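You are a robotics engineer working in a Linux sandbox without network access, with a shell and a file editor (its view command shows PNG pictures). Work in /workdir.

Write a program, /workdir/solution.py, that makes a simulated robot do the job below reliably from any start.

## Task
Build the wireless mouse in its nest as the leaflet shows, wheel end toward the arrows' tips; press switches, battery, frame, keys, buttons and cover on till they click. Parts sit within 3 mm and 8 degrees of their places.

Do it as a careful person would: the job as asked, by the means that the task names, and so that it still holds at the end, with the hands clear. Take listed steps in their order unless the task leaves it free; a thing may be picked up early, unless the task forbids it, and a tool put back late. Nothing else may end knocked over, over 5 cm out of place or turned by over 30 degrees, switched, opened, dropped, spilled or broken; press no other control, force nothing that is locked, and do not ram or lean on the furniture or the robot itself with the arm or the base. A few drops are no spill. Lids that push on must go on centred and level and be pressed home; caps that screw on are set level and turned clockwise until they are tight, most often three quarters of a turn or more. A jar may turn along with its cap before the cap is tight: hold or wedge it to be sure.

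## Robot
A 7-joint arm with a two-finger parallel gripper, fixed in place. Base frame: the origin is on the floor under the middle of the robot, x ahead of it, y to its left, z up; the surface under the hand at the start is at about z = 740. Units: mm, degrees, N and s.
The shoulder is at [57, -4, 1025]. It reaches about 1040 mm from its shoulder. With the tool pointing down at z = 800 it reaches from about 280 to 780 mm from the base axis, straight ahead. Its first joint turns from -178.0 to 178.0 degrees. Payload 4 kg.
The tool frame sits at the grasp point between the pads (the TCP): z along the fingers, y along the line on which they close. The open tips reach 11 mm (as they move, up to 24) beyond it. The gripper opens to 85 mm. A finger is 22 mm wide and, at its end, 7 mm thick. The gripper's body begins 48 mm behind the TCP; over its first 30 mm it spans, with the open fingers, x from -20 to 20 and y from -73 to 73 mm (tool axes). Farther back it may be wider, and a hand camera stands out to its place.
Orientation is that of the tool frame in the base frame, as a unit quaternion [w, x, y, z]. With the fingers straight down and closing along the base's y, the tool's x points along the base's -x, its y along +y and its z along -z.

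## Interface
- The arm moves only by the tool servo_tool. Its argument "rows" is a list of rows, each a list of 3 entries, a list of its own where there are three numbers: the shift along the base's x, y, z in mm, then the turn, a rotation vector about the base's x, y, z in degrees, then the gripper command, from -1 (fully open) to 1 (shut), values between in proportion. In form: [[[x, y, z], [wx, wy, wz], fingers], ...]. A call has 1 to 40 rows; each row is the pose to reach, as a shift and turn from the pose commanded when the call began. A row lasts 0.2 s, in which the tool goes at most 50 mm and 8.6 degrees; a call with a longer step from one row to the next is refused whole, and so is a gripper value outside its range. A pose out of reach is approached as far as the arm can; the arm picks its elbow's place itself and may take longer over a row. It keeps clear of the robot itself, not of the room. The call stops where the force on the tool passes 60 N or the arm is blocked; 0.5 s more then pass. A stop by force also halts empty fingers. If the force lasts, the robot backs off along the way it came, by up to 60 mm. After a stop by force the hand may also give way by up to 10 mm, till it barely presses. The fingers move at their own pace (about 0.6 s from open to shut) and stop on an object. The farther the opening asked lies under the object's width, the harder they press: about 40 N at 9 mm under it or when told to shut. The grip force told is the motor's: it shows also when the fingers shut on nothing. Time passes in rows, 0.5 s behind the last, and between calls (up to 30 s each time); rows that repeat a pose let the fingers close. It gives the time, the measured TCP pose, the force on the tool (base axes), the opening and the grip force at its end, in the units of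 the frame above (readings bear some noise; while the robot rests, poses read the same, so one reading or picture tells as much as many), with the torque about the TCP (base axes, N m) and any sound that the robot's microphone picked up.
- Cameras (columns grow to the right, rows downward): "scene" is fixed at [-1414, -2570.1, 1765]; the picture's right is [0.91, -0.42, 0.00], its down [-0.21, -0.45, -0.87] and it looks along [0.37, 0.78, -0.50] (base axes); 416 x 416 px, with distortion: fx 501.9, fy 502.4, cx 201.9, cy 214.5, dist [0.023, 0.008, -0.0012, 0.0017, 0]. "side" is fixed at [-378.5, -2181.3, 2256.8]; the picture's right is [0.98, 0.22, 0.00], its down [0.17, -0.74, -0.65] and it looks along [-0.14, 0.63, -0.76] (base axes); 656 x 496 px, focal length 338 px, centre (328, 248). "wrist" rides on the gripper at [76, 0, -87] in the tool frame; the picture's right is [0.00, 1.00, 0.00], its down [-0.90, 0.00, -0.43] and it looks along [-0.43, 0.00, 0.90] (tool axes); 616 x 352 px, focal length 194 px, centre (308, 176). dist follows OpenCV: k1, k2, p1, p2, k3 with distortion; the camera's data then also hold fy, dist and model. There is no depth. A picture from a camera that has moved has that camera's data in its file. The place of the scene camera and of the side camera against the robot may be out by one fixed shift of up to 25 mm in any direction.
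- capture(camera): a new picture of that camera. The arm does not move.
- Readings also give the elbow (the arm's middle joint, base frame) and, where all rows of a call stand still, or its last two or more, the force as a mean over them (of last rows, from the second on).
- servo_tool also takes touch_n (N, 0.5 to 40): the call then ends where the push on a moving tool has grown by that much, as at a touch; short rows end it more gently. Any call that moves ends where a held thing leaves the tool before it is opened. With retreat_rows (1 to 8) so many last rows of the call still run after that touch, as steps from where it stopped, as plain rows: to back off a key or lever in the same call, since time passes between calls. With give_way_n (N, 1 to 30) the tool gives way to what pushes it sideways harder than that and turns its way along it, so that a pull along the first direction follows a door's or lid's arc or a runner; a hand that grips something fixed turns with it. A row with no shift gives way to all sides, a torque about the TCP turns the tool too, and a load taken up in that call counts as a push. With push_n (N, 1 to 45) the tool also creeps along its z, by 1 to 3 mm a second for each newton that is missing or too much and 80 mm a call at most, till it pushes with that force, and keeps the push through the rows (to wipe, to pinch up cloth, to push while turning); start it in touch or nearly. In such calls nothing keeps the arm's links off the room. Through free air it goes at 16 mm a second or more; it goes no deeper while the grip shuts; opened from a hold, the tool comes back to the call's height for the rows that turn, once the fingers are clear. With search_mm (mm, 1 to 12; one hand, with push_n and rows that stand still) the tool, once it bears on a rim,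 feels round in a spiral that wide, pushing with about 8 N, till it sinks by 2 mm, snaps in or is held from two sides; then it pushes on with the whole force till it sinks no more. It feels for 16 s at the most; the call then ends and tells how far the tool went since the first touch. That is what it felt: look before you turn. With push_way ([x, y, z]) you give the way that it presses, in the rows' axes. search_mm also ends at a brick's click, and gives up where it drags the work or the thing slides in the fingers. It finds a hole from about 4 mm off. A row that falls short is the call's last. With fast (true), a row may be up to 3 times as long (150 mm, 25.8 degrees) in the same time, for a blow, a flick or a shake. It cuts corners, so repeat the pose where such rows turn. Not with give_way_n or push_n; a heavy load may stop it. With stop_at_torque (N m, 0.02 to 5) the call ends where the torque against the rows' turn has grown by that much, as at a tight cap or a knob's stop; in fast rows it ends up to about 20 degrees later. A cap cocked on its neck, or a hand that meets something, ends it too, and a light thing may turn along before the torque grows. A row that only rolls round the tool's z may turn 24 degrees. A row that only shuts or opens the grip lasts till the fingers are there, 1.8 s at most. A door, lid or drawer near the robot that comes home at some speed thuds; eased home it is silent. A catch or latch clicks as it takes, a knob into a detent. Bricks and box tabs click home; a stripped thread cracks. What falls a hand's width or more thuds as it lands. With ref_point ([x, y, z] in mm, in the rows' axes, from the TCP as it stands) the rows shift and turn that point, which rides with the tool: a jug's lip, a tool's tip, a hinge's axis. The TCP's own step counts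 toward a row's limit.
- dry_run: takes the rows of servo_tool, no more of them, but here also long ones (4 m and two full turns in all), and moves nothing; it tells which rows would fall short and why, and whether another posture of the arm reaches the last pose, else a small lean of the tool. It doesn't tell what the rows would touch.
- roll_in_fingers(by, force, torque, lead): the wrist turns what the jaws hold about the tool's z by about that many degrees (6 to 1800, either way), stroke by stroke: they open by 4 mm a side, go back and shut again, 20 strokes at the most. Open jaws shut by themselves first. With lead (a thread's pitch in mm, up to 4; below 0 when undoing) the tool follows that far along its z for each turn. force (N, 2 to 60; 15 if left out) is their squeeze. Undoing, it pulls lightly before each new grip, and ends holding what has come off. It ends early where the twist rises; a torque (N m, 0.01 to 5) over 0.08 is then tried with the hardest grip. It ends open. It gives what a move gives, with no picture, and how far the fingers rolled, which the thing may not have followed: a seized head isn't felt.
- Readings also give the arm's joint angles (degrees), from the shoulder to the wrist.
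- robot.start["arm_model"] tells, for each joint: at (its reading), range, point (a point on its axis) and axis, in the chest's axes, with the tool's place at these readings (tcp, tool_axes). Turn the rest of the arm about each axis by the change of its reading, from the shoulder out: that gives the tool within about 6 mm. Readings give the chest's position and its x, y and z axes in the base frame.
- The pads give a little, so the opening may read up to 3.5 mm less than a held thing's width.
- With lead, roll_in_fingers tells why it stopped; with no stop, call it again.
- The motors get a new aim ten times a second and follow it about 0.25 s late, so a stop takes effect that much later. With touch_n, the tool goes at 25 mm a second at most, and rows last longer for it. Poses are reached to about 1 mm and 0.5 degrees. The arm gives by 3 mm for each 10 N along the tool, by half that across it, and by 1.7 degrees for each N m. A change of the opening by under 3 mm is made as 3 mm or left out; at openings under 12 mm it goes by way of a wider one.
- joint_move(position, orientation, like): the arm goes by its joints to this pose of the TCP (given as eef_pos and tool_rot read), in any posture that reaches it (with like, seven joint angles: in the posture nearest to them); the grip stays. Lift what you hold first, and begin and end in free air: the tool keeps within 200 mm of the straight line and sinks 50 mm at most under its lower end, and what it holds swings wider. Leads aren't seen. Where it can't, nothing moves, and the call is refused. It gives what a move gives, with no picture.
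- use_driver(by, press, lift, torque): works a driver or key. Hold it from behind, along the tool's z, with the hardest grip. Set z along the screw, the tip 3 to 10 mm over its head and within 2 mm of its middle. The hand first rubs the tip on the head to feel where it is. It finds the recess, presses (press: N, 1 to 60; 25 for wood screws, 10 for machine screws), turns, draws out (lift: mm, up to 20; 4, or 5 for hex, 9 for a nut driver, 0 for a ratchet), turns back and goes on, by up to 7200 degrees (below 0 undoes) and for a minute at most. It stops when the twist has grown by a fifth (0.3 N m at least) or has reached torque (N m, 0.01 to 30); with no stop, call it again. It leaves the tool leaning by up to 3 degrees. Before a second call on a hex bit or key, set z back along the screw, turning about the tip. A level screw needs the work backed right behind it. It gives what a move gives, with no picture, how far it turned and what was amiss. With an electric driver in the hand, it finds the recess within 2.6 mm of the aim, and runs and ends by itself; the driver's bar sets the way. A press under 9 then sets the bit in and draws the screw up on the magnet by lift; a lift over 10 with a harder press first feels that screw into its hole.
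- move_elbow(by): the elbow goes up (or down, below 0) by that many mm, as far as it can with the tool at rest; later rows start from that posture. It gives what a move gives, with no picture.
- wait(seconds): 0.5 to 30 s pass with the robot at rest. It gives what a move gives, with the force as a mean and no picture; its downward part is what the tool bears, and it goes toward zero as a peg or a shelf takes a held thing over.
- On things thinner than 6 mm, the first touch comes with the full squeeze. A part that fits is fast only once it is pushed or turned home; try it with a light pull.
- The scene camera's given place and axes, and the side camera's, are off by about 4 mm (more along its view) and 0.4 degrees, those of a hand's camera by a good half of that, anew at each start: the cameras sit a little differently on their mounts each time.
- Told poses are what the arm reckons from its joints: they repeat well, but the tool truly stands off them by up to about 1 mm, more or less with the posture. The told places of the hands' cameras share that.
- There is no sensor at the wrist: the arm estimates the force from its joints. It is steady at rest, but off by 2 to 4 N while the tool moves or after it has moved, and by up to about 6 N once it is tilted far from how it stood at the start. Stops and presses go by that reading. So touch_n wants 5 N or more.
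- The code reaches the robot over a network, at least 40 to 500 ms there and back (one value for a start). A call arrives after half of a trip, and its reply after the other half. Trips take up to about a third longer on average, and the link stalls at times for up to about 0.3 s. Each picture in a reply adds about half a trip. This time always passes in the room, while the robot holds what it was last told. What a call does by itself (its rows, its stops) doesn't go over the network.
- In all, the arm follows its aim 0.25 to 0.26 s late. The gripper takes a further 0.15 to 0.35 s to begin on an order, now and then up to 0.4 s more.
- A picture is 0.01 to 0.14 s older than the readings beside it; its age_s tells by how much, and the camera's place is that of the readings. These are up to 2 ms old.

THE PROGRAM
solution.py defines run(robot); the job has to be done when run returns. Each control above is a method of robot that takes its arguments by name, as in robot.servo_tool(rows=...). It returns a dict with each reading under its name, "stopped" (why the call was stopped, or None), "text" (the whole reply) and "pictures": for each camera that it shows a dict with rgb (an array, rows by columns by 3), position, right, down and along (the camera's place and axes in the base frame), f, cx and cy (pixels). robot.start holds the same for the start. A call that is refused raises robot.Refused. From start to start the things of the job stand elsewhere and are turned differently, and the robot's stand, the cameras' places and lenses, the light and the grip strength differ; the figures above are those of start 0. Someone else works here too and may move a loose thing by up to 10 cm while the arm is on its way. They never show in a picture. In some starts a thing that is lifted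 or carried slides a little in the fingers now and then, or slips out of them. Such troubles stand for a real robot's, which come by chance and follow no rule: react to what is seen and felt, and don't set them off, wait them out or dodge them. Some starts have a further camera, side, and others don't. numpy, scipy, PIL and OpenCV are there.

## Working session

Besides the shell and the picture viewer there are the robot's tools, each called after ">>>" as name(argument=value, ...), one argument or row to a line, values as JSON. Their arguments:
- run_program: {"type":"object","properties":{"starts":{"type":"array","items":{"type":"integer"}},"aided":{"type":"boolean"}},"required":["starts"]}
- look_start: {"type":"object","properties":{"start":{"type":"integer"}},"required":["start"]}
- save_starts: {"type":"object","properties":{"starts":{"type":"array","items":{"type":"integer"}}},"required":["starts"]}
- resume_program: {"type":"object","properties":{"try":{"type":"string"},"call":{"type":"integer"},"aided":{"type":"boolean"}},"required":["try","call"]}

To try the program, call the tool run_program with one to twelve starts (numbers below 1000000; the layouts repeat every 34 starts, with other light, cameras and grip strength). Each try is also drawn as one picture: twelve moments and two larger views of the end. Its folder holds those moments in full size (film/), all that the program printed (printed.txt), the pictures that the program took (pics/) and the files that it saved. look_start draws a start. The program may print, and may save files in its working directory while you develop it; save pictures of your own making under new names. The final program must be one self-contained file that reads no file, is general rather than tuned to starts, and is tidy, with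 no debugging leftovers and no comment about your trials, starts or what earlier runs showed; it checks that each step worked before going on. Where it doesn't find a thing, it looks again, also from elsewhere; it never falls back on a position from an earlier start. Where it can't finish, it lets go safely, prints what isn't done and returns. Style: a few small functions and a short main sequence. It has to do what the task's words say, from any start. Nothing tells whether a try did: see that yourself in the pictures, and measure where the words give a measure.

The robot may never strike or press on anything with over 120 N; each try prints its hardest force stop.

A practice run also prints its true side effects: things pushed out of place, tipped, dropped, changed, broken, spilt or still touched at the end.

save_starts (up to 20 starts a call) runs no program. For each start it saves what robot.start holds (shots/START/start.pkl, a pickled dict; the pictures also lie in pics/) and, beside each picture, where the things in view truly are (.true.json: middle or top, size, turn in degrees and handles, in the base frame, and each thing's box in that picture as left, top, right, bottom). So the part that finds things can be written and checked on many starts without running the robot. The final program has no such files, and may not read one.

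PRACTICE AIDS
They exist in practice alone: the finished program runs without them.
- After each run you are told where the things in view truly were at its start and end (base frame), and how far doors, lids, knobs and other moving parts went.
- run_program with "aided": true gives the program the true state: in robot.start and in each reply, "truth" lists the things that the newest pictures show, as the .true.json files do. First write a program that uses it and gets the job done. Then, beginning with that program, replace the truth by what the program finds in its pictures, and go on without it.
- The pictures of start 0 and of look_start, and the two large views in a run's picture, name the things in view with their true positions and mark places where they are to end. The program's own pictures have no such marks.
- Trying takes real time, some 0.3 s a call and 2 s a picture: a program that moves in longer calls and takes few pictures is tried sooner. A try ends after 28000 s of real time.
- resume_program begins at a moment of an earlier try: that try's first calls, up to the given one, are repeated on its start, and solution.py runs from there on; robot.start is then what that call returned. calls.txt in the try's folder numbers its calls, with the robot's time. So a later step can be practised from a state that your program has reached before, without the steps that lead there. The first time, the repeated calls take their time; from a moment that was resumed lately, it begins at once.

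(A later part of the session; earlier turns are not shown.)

>>> run_program(
  starts=[26,49,36,41,52,57],
  aided=true,
)

```text
start 26: the program ran to its end; ended at 2591 s after 1186 calls; force stops 0; side effects: none; picture: runs/042_start26/film.png
truly, at the start (base frame, mm): mouse bottom middle [208.0, 505.0, 749.0], turned 84.0 degrees; sensor lens middle [428.0, 808.0, 746.0], turned 113.0 degrees; mouse board middle [309.0, 653.0, 757.0], turned -18.0 degrees; scroll wheel middle [259.0, 737.0, 758.0], turned 72.0 degrees; micro switch middle [378.0, 787.0, 743.0], turned 105.0 degrees; micro switch middle [350.0, 582.0, 743.0], turned -19.0 degrees; battery pack middle [607.0, 393.0, 746.0], turned 1.0 degrees; mouse frame middle [517.0, 410.0, 748.0], turned -45.0 degrees; speed key middle [563.0, 134.0, 743.0], turned 72.0 degrees; left mouse button middle [596.0, 236.0, 748.0], turned -82.0 degrees; right mouse button middle [353.0, 325.0, 748.0], turned 33.0 degrees; palm cover middle [315.0, 425.0, 748.0], turned -128.0 degrees; trackball board middle [763.0, 218.0, 757.0], turned -45.0 degrees
truly, at the end (base frame, mm): mouse bottom middle [463.0, 506.0, 759.0], turned -45.0 degrees; mouse board middle [474.0, 516.0, 763.0], turned -45.0 degrees; mouse frame middle [463.0, 506.0, 766.0], turned -45.0 degrees; left mouse button middle [468.0, 534.0, 778.0], turned -45.0 degrees; right mouse button middle [492.0, 511.0, 778.0], turned -43.0 degrees; palm cover middle [441.0, 484.0, 779.0], turned -45.0 degrees; board rest middle [306.0, 645.0, 746.0], turned -18.0 degrees
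The mouse is built.

start 49: the program ran to its end; ended at 250 s after 140 calls; force stops 0; side effects: none; picture: runs/042_start49/film.png
truly, at the start (base frame, mm): mouse bottom middle [500.0, 136.0, 749.0], turned -90.0 degrees; mouse board middle [576.0, 261.0, 757.0], turned -55.0 degrees; scroll wheel middle [666.0, 349.0, 758.0], turned 20.0 degrees; brass weight middle [479.0, -74.0, 747.0], turned -63.0 degrees; micro switch middle [416.0, 191.0, 743.0], turned 75.0 degrees; battery pack middle [412.0, -173.0, 746.0], turned -66.0 degrees; mouse frame middle [353.0, 79.0, 748.0], turned -72.0 degrees; speed key middle [462.0, -173.0, 743.0], turned -141.0 degrees; left mouse button middle [442.0, -342.0, 748.0], turned 84.0 degrees; right mouse button middle [305.0, -149.0, 748.0], turned 102.0 degrees; palm cover middle [570.0, -120.0, 748.0], turned -162.0 degrees; trackball board middle [544.0, -385.0, 757.0], turned -90.0 degrees; board rest middle [544.0, -385.0, 746.0], turned -90.0 degrees; encoder roller middle [527.0, -491.0, 753.0], turned 180.0 degrees; red ball middle [649.0, -385.0, 765.0], turned -90.0 degrees; encoder roller middle [569.0, -491.0, 753.0], turned 180.0 degrees
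truly, at the end (base frame, mm): mouse bottom middle [560.0, 55.0, 763.0], turned -124.0 degrees; sensor lens middle [381.0, 320.0, 746.0], turned 10.0 degrees; mouse board middle [576.0, 261.0, 757.0], turned -55.0 degrees; scroll wheel middle [666.0, 349.0, 758.0], turned 20.0 degrees; brass weight middle [479.0, -74.0, 747.0], turned -63.0 degrees; brass weight middle [541.0, -325.0, 747.0], turned 140.0 degrees; brass weight middle [438.0, -240.0, 747.0], turned 102.0 degrees; micro switch middle [656.0, 168.0, 743.0], turned 54.0 degrees; micro switch middle [640.0, 125.0, 743.0], turned 31.0 degrees; micro switch middle [416.0, 191.0, 743.0], turned 75.0 degrees; battery pack middle [412.0, -173.0, 746.0], turned -66.0 degrees; mouse frame middle [353.0, 79.0, 748.0], turned -72.0 degrees; speed key middle [462.0, -173.0, 743.0], turned -141.0 degrees; left mouse button middle [442.0, -342.0, 748.0], turned 84.0 degrees; right mouse button middle [305.0, -149.0, 748.0], turned 102.0 degrees; palm cover middle [570.0, -120.0, 748.0], turned -162.0 degrees
Stopped: no bottom is to be seen. Not fitted: bottom, lens, board, switch, switch, switch, wheel, weight, weight, weight, battery, frame, key, key, left button, right button, cover

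start 36: the program ran to its end; ended at 2854 s after 1217 calls; force stops 0; side effects: none; picture: runs/042_start36/film.png
truly, at the start (base frame, mm): mouse bottom middle [105.0, 421.0, 749.0], turned -142.0 degrees; sensor lens middle [428.0, 511.0, 746.0], turned -40.0 degrees; mouse board middle [247.0, 454.0, 757.0], turned -8.0 degrees; scroll wheel middle [278.0, 623.0, 758.0], turned 57.0 degrees; brass weight middle [294.0, 280.0, 747.0], turned -45.0 degrees; micro switch middle [301.0, 700.0, 743.0], turned 89.0 degrees; micro switch middle [321.0, 554.0, 743.0], turned -143.0 degrees; micro switch middle [385.0, 489.0, 743.0], turned 136.0 degrees; battery pack middle [516.0, 324.0, 746.0], turned 132.0 degrees; mouse frame middle [612.0, 392.0, 748.0], turned 16.0 degrees; left mouse button middle [668.0, 263.0, 748.0], turned 76.0 degrees; palm cover middle [510.0, 118.0, 748.0], turned 78.0 degrees; board rest middle [246.0, 446.0, 746.0], turned -8.0 degrees; wheel stand middle [278.0, 624.0, 750.0], turned -33.0 degrees; mouse leaflet middle [657.0, 623.0, 873.0], turned -43.0 degrees
truly, at the end (base frame, mm): mouse bottom middle [463.0, 435.0, 759.0], turned -45.0 degrees; mouse board middle [474.0, 446.0, 763.0], turned -45.0 degrees; brass weight middle [427.0, 419.0, 759.0], turned -124.0 degrees; brass weight middle [437.0, 409.0, 759.0], turned 170.0 degrees; brass weight middle [446.0, 399.0, 759.0], turned -165.0 degrees; battery pack middle [448.0, 420.0, 759.0], turned 135.0 degrees; mouse frame middle [463.0, 435.0, 766.0], turned -45.0 degrees; speed key middle [464.0, 436.0, 778.0], turned -46.0 degrees; left mouse button middle [467.0, 464.0, 778.0], turned -46.0 degrees; right mouse button middle [492.0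, 440.0, 778.0], turned -44.0 degrees; palm cover middle [441.0, 413.0, 779.0], turned -45.0 degrees; board rest middle [246.0, 446.0, 746.0], turned -8.0 degrees; wheel stand middle [277.0, 623.0, 750.0], turned -33.0 degrees
The mouse is built.

start 41: the program ran to its end; ended at 3006 s after 1847 calls; force stops 0; side effects: none; picture: runs/042_start41/film.png
truly, at the start (base frame, mm): mouse bottom middle [473.0, 444.0, 749.0], turned -47.0 degrees; mouse board middle [417.0, 559.0, 757.0], turned -15.0 degrees; scroll wheel middle [301.0, 540.0, 758.0], turned 36.0 degrees; micro switch middle [336.0, 682.0, 743.0], turned 42.0 degrees; mouse frame middle [626.0, 151.0, 748.0], turned 128.0 degrees; left mouse button middle [719.0, 88.0, 748.0], turned 124.0 degrees; right mouse button middle [741.0, 321.0, 748.0], turned -136.0 degrees; palm cover middle [463.0, 179.0, 748.0], turned -141.0 degrees; wheel stand middle [302.0, 540.0, 750.0], turned -54.0 degrees; board rest middle [415.0, 551.0, 746.0], turned -15.0 degrees
truly, at the end (base frame, mm): mouse bottom middle [525.0, 367.0, 764.0], turned -7.0 degrees; sensor lens middle [525.0, 364.0, 764.0], turned -7.0 degrees; mouse board middle [526.0, 383.0, 767.0], turned -6.0 degrees; scroll wheel middle [591.0, 281.0, 753.0], turned 174.0 degrees; brass weight middle [488.0, 346.0, 757.0], turned -148.0 degrees; brass weight middle [507.0, 332.0, 762.0], turned -153.0 degrees; micro switch middle [525.0, 378.0, 768.0], turned 171.0 degrees; battery pack middle [538.0, 199.0, 746.0], turned 13.0 degrees; mouse frame middle [626.0, 151.0, 748.0], turned 128.0 degrees; left mouse button middle [719.0, 88.0, 748.0], turned 124.0 degrees; palm cover middle [463.0, 179.0, 748.0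], turned -141.0 degrees; wheel stand middle [301.0, 540.0, 750.0], turned -54.0 degrees; board rest middle [415.0, 551.0, 746.0], turned -15.0 degrees
Stopped: the weight couldn't be fitted: the fingers met something. Not fitted: weight, battery, frame, key, key, left button, right button, cover

start 52: the program ran to its end; ended at 3232 s after 1601 calls; force stops 0; side effects: none; picture: runs/042_start52/film.png
truly, at the start (base frame, mm): mouse bottom middle [581.0, 464.0, 749.0], turned -47.0 degrees; sensor lens middle [196.0, 418.0, 746.0], turned -144.0 degrees; mouse board middle [516.0, 578.0, 757.0], turned -34.0 degrees; scroll wheel middle [413.0, 473.0, 758.0], turned 59.0 degrees; battery pack middle [813.0, 131.0, 746.0], turned 1.0 degrees; mouse frame middle [740.0, 296.0, 748.0], turned -59.0 degrees; left mouse button middle [768.0, 70.0, 748.0], turned -61.0 degrees; right mouse button middle [611.0, 112.0, 748.0], turned 41.0 degrees; palm cover middle [771.0, 186.0, 748.0], turned 135.0 degrees; wheel stand middle [413.0, 473.0, 750.0], turned -31.0 degrees
truly, at the end (base frame, mm): mouse bottom middle [604.0, 364.0, 759.0], turned -45.0 degrees; mouse board middle [615.0, 376.0, 763.0], turned -44.0 degrees; mouse frame middle [604.0, 364.0, 766.0], turned -45.0 degrees; left mouse button middle [609.0, 393.0, 778.0], turned -46.0 degrees; right mouse button middle [633.0, 369.0, 779.0], turned -44.0 degrees; wheel stand middle [414.0, 473.0, 750.0], turned -32.0 degrees; board rest middle [511.0, 571.0, 746.0], turned -34.0 degrees
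The mouse is built.

start 57: the program ran to its end; ended at 380 s after 180 calls; force stops 0; side effects: none; picture: runs/042_start57/film.png
truly, at the start (base frame, mm): mouse bottom middle [340.0, 741.0, 749.0], turned -86.0 degrees; sensor lens middle [482.0, 556.0, 746.0], turned 146.0 degrees; mouse board middle [296.0, 573.0, 757.0], turned -45.0 degrees; scroll wheel middle [235.0, 475.0, 758.0], turned 52.0 degrees; brass weight middle [357.0, 167.0, 747.0], turned -103.0 degrees; micro switch middle [391.0, 275.0, 743.0], turned -75.0 degrees; micro switch middle [443.0, 549.0, 743.0], turned 147.0 degrees; micro switch middle [407.0, 554.0, 743.0], turned 65.0 degrees; battery pack middle [566.0, 257.0, 746.0], turned -108.0 degrees; mouse frame middle [532.0, 331.0, 748.0], turned -43.0 degrees; speed key middle [484.0, 252.0, 743.0], turned 132.0 degrees; left mouse button middle [575.0, 433.0, 748.0], turned 43.0 degrees; right mouse button middle [651.0, 172.0, 748.0], turned -134.0 degrees; palm cover middle [697.0, 330.0, 748.0], turned -120.0 degrees; wheel stand middle [236.0, 475.0, 750.0], turned -38.0 degrees; board rest middle [290.0, 567.0, 746.0], turned -45.0 degrees
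truly, at the end (base frame, mm): mouse bottom middle [262.0, 597.0, 760.0], turned -32.0 degrees; mouse board middle [300.0, 569.0, 757.0], turned -43.0 degrees; scroll wheel middle [235.0, 475.0, 758.0], turned 52.0 degrees; brass weight middle [678.0, 95.0, 747.0], turned -83.0 degrees; brass weight middle [357.0, 167.0, 747.0], turned -103.0 degrees; micro switch middle [391.0, 275.0, 743.0], turned -75.0 degrees; battery pack middle [566.0, 257.0, 746.0], turned -108.0 degrees; mouse frame middle [532.0, 331.0, 748.0], turned -43.0 degrees; speed key middle [484.0, 252.0, 743.0], turned 132.0 degrees; speed key middle [624.0, 105.0, 743.0], turned 96.0 degrees; left mouse button middle [575.0, 433.0, 748.0], turned 43.0 degrees; right mouse button middle [651.0, 172.0, 748.0], turned -134.0 degrees; wheel stand middle [236.0, 475.0, 750.0], turned -38.0 degrees; board rest middle [290.0, 567.0, 746.0], turned -45.0 degrees
Stopped: no bottom is to be seen. Not fitted: bottom, lens, board, switch, switch, switch, wheel, weight, weight, weight, battery, frame, key, key, left button, right button, cover
```

```bash
cd /workdir && ls && wc -l src/*.py && cat mk.sh
```

```text
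P5.pkl
P5b.pkl
P5c.pkl
P5d.pkl
P5e.pkl
bak
base_lib.py
c1.py
c10.py
c11.py
c12.py
c13.py
c2.py
c3.py
c4.py
c5.py
c6.py
c7.py
c8.py
c9.py
d1.py
e1.py
ed.py
ld.py
m1.py
m2.py
m3.py
m4.py
m5.py
mk.sh
o.sh
off.py
p1.py
p2.py
p3.py
p4.py
p5.py
p6.py
pics
r1.pkl
r2.pkl
rl.py
runs
s.py
shots
show_true.py
solution.py
src
start0
t1.py
t10.py
t2.py
t3.py
t4.py
t5.py
t6.py
t7.py
t8.py
t9.py
tl.py
u1.py
u10.py
u11.py
u12.py
u13.py
u2.py
u3.py
u4.py
u5.py
u6.py
u7.py
u8.py
u9.py
v
vt.py
w1.py
w2.py
w3.pkl
w3.py
w4.pkl
w4.py
w5.py
   74 src/a_geo.py
   91 src/b_shapes.py
  161 src/c_view.py
  147 src/d_parts.py
   68 src/dev.py
  161 src/e_arm.py
  167 src/f_bench.py
  371 src/g_handle.py
  216 src/h_fit.py
   37 src/x_btn.py
   22 src/x_dyn.py
   19 src/x_flip.py
   19 src/x_grip.py
   18 src/x_probe.py
   15 src/x_search.py
   70 src/x_survey.py
   22 src/x_top.py
 1678 total
#!/bin/bash
# R="016_start5,160" X="DROP={3:1}" ./mk.sh [extra.py] : R resumes from a checkpoint, X = extra statement
cd /workdir; cat src/[a-k]_*.py $@ src/dev.py > solution.py
[ -n "$R" ] && echo "RESUME = ('${R%,*}', ${R#*,})" >> solution.py
[ -n "$X" ] && echo "$X" >> solution.py
python -c "import solution"
```

```bash
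cd /workdir && cat src/a_geo.py src/b_shapes.py src/c_view.py
```

```text
"""Builds the wireless mouse in its nest, guided by the hand camera."""
import contextlib
import functools
import itertools

import cv2
import numpy as np
from scipy.ndimage import binary_fill_holes
from scipy.spatial import ConvexHull
from scipy.spatial.transform import Rotation


class Trouble(Exception):
    """A step did not work."""


class Missing(Exception):
    """A part can't be had."""


class Slip(Trouble):
    """The held part has fallen."""


# ---------------------------------------------------------------- poses (4 x 4, mm and degrees)

def shift(x=0.0, y=0.0, z=0.0):
    T = np.eye(4)
    T[:3, 3] = x, y, z
    return T


def turn(x=0.0, y=0.0, z=0.0):
    """The turn with this rotation vector."""
    T = np.eye(4)
    T[:3, :3] = cv2.Rodrigues(np.radians([x, y, z]))[0]
    return T


def at(x, y, z, yaw=0.0):
    return shift(x, y, z) @ turn(z=yaw)


def raised(pose, by):
    return shift(z=by) @ pose


def hand(x, y, z, heading, lean=0.0):
    """A tool pose with the camera's side toward heading and the fingers leaning that way."""
    return at(x, y, z, heading) @ turn(y=-lean) @ turn(x=180)


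inv = np.linalg.inv


def apply(T, points):
    return np.asarray(points, float) @ T[:3, :3].T + T[:3, 3]


def rotvec(T):
    return Rotation.from_matrix(T[:3, :3]).as_rotvec(degrees=True)


def wrap(angle):
    return (angle + 180) % 360 - 180


def bearing(v):
    return np.degrees(np.arctan2(v[1], v[0]))


def apart(A, B):
    """Level distance between two poses."""
    return np.linalg.norm(A[:2, 3] - B[:2, 3])


# ---------------------------------------------------------------- shapes

SIDES = (-1, 1)


def rect(x, y, width, length):
    return np.array([[-1, -1], [1, -1], [1, 1], [-1, 1]]) * [width / 2, length / 2] + [x, y]


def disc(x, y, radius, corners=16):
    angles = np.arange(corners) * 2 * np.pi / corners
    return np.c_[np.cos(angles), np.sin(angles)] * radius + [x, y]


def both_sides(half):
    half = np.array(half, float)
    return np.r_[half, half[::-1] * [-1, 1, 1][:half.shape[1]]]


def level(outline, *heights):
    """The outline's corners at each of these heights."""
    return np.vstack([np.c_[outline, np.full(len(outline), z)] for z in heights])


def box(x, y, width, length, foot, top):
    return level(rect(x, y, width, length), foot, top)


class Shape:
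    """A thing as the camera sees it, made of convex solids and flat marks.

    Sharp solids show all their edges and smooth ones their outline; hollow ones hide nothing, blocks only hide.
    Inner marks lie in the first smooth solid and show from below.
    """

    def __init__(self, sharp=(), smooth=(), hollow=(), blocks=(), marks=(), inner=()):
        self.corners = np.vstack([*sharp, *smooth, *hollow, *blocks, *marks])
        self.hulls = [ConvexHull(solid) for solid in [*sharp, *smooth, *blocks]]
        drawn = [*enumerate(self.hulls[:len(sharp) + len(smooth)]), *((-1, ConvexHull(solid)) for solid in hollow)]
        up = np.array([0.0, 0.0, 1.0])
        edges = [(a, b, up, -up, False, -1) for mark in marks for a, b in zip(mark, np.roll(mark, 1, 0))]
        edges += [(a, b, -up, -up, True, len(sharp)) for mark in inner for a, b in zip(mark, np.roll(mark, 1, 0))]
        for k, hull in drawn:
            for (face, j), other in np.ndenumerate(hull.neighbors):
                n1, n2 = hull.equations[[face, other], :3]
                if other > face and n1 @ n2 < 0.99999:
                    ends = hull.points[np.delete(hull.simplices[face], j)]
                    edges.append((*ends, n1, n2, 0 <= k < len(sharp) and n1 @ n2 < 0.7, k))
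        samples = []
        for a, b, *rest in edges:
            length = np.linalg.norm(b - a)
            count = int(length / 1.3) + 1
            samples += [(a + (b - a) * (i + 0.5) / count, (b - a) / length, *rest) for i in range(count)]
        self.points, self.ways, self.n1, self.n2, self.sharp, self.owner = map(np.array, zip(*samples))

    def hides(self, points, eye, owner=-1):
        """Which of these points are hidden from the eye by the shape."""
        rays = eye - points
        hidden = np.zeros(len(points), bool)
        for k, hull in enumerate(self.hulls):
            height = points @ hull.equations[:, :3].T + hull.equations[:, 3] + 0.02
            slope = rays @ hull.equations[:, :3].T + 1e-9
            enter = np.where(slope < 0, -height / slope, 0).max(1)
            leave = np.where(slope > 0, -height / slope, 1).min(1)
            hidden |= (leave > np.maximum(enter, 0)) & (owner != k)
        return hidden

    def edges(self, eye):
        """Points on the edges that show from the eye, and the edges' directions."""
        front1, front2 = (((eye - self.points) * n).sum(1) > 0 for n in (self.n1, self.n2))
        shown = np.flatnonzero((front1 != front2) | (front1 & self.sharp))
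        shown = shown[~self.hides(self.points[shown], eye, self.owner[shown])]
        return self.points[shown], self.ways[shown]


def tip_depth(gap):
    """How far the finger tips reach beyond the TCP at this opening."""
    return np.sqrt(57.15 ** 2 - (gap / 2 - 5.6) ** 2) - 32.75


def finger_shape(gap):
    """The gripper in the tool frame; its marks are the pads' edges that stand out against the table."""
    tip, half = tip_depth(gap), gap / 2
    pads = [box(0, s * (half + 3.5), 21.4, 7, tip - 37.5, tip) for s in SIDES]
    links = [box(0, s * (half + 11), 17, 8, tip - 45, tip - 8) for s in SIDES]
    knuckles = [box(0, s * (half + 34), 39, 70, -70, tip - 46) for s in SIDES]
    edges = np.array([[(-10.7, half, tip - 35), (-10.7, half, tip)], [(-10.7, half, tip), (10.7, half, tip)],
                      [(10.7, half + 7, tip - 8), (10.7, half + 7, tip - 2)]])
    return Shape(blocks=pads + links + knuckles + [box(0, 0, 42, 150, -70, -46)], marks=[*edges, *edges * [1, -1, 1]])


# ---------------------------------------------------------------- pictures

MOUNT = shift(75.7, 0, -87) @ turn(y=-25.5) @ turn(z=90)    # the hand camera's nominal place on the tool
MAT = np.array([0.45, 1.0, 0.78])                           # the table's green; colours are scaled to it


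def covered(size, clouds, margin):
    """A mask of the picture's border and of the convex hulls of these clouds of pixels, widened by a margin."""
    mask = np.zeros(size, np.uint8)
    for pixels in clouds:
        cv2.fillConvexPoly(mask, cv2.convexHull(np.rint(pixels).astype(np.int32)), 1)
    return cv2.dilate(mask, np.ones((2 * margin + 1,) * 2), borderValue=1) > 0


class View:
    """A picture of the hand camera, with the poses of the tool and the camera."""

    def __init__(self, picture, tool, mount, gap, held=None):
        self.rgb = picture["rgb"].astype(np.float32)
        self.light = (self.rgb / 255) ** 2.2
        self.focal, self.centre = picture["f"], np.array([picture["cx"], picture["cy"]]) - 0.5
        self.size = np.array(self.rgb.shape[1::-1])
        self.tool, self.camera, self.fingers = tool, tool @ mount, finger_shape(gap)
        soft = cv2.GaussianBlur(self.rgb, (0, 0), 0.6) + 4
        red, green, blue = soft[..., 0] / soft[..., 1], soft[..., 1], soft[..., 2] / soft[..., 1]
        mat = (red < 0.7) & (blue > 0.6) & (blue < 1) & (green > 45)
        self.colour = soft * MAT / (np.median(soft[mat], 0) if mat.any() else 110 * MAT)
        self.tint = self.colour[..., ::2] / self.colour[..., 1:2]
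        self.thing = np.linalg.norm(self.tint - MAT[::2], axis=2) > 0.17
        solids = [hull.points for hull in self.fingers.hulls] + ([] if held is None else [held])
        self.open = ~covered(green.shape, [self.project(apply(tool, points)) for points in solids], 3)

    def project(self, points, camera=None):
        local = apply(inv(self.camera if camera is None else camera), points)
        return local[..., :2] / np.maximum(local[..., 2:], 1) * self.focal + self.centre

    def ground(self, pixels, z):
        """Where the rays through these pixels meet the level z."""
        rays = np.c_[(pixels - self.centre) / self.focal, np.ones(len(pixels))] @ self.camera[:3, :3].T
        eye = self.camera[:3, 3]
        return eye + rays * (z - eye[2]) / np.minimum(rays[:, 2:], -0.05)

    def pixels(self, points):
        return np.moveaxis(np.clip(np.rint(self.project(points)), 0, self.size - 1).astype(int), -1, 0)

    def read(self, layer, points):
        """A layer's values where these points show."""
        u, v = self.pixels(points)
        return layer[v, u]

    def signs(self, u, v, z):
        """The length and width of a patch of pixels at the level z, and its hue, vividness and brightness."""
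        width, length = np.sqrt(12 * np.abs(np.linalg.eigvalsh(np.cov(self.ground(np.c_[u, v], z)[:, :2].T))))
        vivid = np.linalg.norm(self.tint[v, u] - MAT[::2], axis=1)
        red, green, blue = self.colour[v, u][vivid >= np.median(vivid)].mean(0)
        tint = np.array([red, blue]) / green - MAT[::2]
        return np.array([length, width, bearing(tint), np.linalg.norm(tint), green])

    def blobs(self, z):
        """The middles and signs of the loose things that show whole on the mat."""
        _, labels, stats, _ = cv2.connectedComponentsWithStats((self.loose | ~self.open).astype(np.uint8))
        for label in 1 + np.flatnonzero((stats[1:, 4] >= 6) & (stats[1:, 4] < 20000)):
            v, u = np.nonzero(labels == label)
            middle = self.ground(np.c_[u, v], z).mean(0)
            if self.open[v, u].all() and self.slant(middle) < 1.25:
                yield middle, self.signs(u, v, z)

    def slant(self, points):
        """The tangent of the angle between straight down and the line of sight to these points."""
        rays = points - self.camera[:3, 3]
        return np.linalg.norm(rays[..., :2], axis=-1) / -rays[..., 2]

    def edginess(self):
        """How much of an edge there is at each pixel, for eight directions of the edge."""
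        down, right = np.gradient(cv2.GaussianBlur(self.rgb, (0, 0), 0.8), axis=(0, 1))
        angles = np.arange(8) * np.pi / 8
        rise = np.array([np.linalg.norm(down * np.cos(a) - right * np.sin(a), axis=2) for a in angles], np.float32)
        rise = np.maximum(rise - 1.3 * np.roll(rise, 4, 0) - 1, 0) * self.open
        return rise / (rise + 5)

    def agreement(self, shape, pose, shifts):
        """How well the shape's edges lie on the picture's, in this pose moved by each of the shifts."""
        points, ways = shape.edges(apply(inv(pose), self.camera[:3, 3]))
        points, ahead = (apply(pose, p[::len(p) // 70 + 1]) for p in (points, points + ways))
        direction = np.rint(bearing((self.project(ahead) - self.project(points)).T) / 22.5).astype(int) % 8
        u, v = self.pixels(points + shifts[:, None])
        return self.edginess[direction, v, u].mean(1)

    def match(self, shape, pose, others, reach):
        """Pairs a shape's edges with the picture's: (points, pixels found, normals, strengths)."""
        eye = self.camera[:3, 3]
        points, ways = shape.edges(apply(inv(pose), eye))
        for other, place in [*others, (self.fingers, self.tool)]:
            if other is not shape or place is not pose:
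                shown = ~other.hides(apply(inv(place) @ pose, points), apply(inv(place), eye))
                points, ways = points[shown], ways[shown]
        pixels = self.project(apply(pose, points))
        along = self.project(apply(pose, points + ways)) - pixels
        scale = np.linalg.norm(along, axis=1)
        keep = (pixels > 4).all(1) & (pixels < self.size - 5).all(1) & (scale > 0.25 * np.median(np.r_[scale, 0]))
        points, pixels, along = points[keep], pixels[keep], along[keep] / scale[keep, None]
        if not keep.any():
            return points, pixels, along, np.zeros(0)
        normals = along[:, ::-1] * [-1, 1]
        steps = np.arange(-reach - 1, reach + 1.01, 0.25)
        lines = pixels[:, None] + steps[:, None] * normals[:, None]
        profile = sum(cv2.remap(self.light, (lines + s * along[:, None]).astype(np.float32), None, cv2.INTER_CUBIC)
                      for s in (-0.6, 0, 0.6)) / 3
        rise = np.linalg.norm(profile[:, 4:] - profile[:, :-4], axis=2)
        before, here, after, steps = rise[:, :-2], rise[:, 1:-1], rise[:, 2:], steps[3:-3]
        merit = (here >= before) * (here > after) * here ** 0.35 * np.exp(-0.5 * (steps / (0.6 * reach)) ** 2)
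        best = np.arange(len(merit)), merit.argmax(1)
        a, b, c = before[best], here[best], after[best]
        offset = steps[best[1]] + np.clip(0.125 * (a - c) / np.minimum(a - 2 * b + c, -1e-9), -0.2, 0.2)
        grey = 255 * np.maximum(profile.mean((1, 2)), 0.003) ** (1 / 2.2)
        contrast = b * 116 * (grey / 255) ** -1.2
        strength = np.clip((contrast - 3) / (6 + 0.1 * grey), 0, 1) * (merit[best] > 0)
        return points, pixels + offset[:, None] * normals, normals, strength


def align(scene, spread, reaches):
    """Finds the values that lay the models' edges on the pictures', and tells which share of them fits.

    scene(values) lists (view, camera, shape, pose, other bodies); spread is how far each value may be off zero.
    """
    values, spread = np.zeros(len(spread)), np.array(spread, float)
    for reach in reaches:
        pairs = []
        for view, camera, shape, pose, others in scene(values):
            view.camera = camera
            pairs.append(view.match(shape, pose, others, reach))

        def misfit(trial):
            return np.concatenate([((view.project(apply(pose, points), camera) - found) * normals).sum(1)
                                   for (view, camera, _, pose, _), (points, found, normals, _) in zip(scene(trial), pairs)])

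        first, strength = misfit(values), np.concatenate([pair[3] for pair in pairs])
        slopes = np.stack([(misfit(values + nudge) - first) / 0.01 for nudge in 0.01 * np.eye(len(values))], 1)
        step = np.zeros(len(values))
        for _ in range(6):
            weighted = slopes.T * strength / (1 + ((first + slopes @ step) / (0.3 * reach)) ** 2)
            step = -np.linalg.solve(weighted @ slopes + np.diag(spread ** -2), weighted @ first + values / spread ** 2)
        values = values + step
    return values, np.sum(strength * np.exp(-((first + slopes @ step) / 0.6) ** 2)) / max(len(strength), 10)


def nudged(pose, values, axes=np.eye(4)):
    """The pose, shifted along and turned about these axes through its own origin."""
    frame = axes.copy()
    frame[:3, 3] = pose[:3, 3]
    return frame @ shift(*values[:3]) @ turn(*values[3:6]) @ inv(frame) @ pose


def fit(shape, pose, views, spread, others=(), axes=np.eye(4), reaches=(3, 2, 1.5, 1.25)):
    """The pose near the given one at which the shape fits the pictures, and how well (0 to 1)."""
    values, score = align(lambda v: [(view, view.camera, shape, nudged(pose, v, axes), others) for view in views],
                          spread, reaches)
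    return nudged(pose, values, axes), score
```

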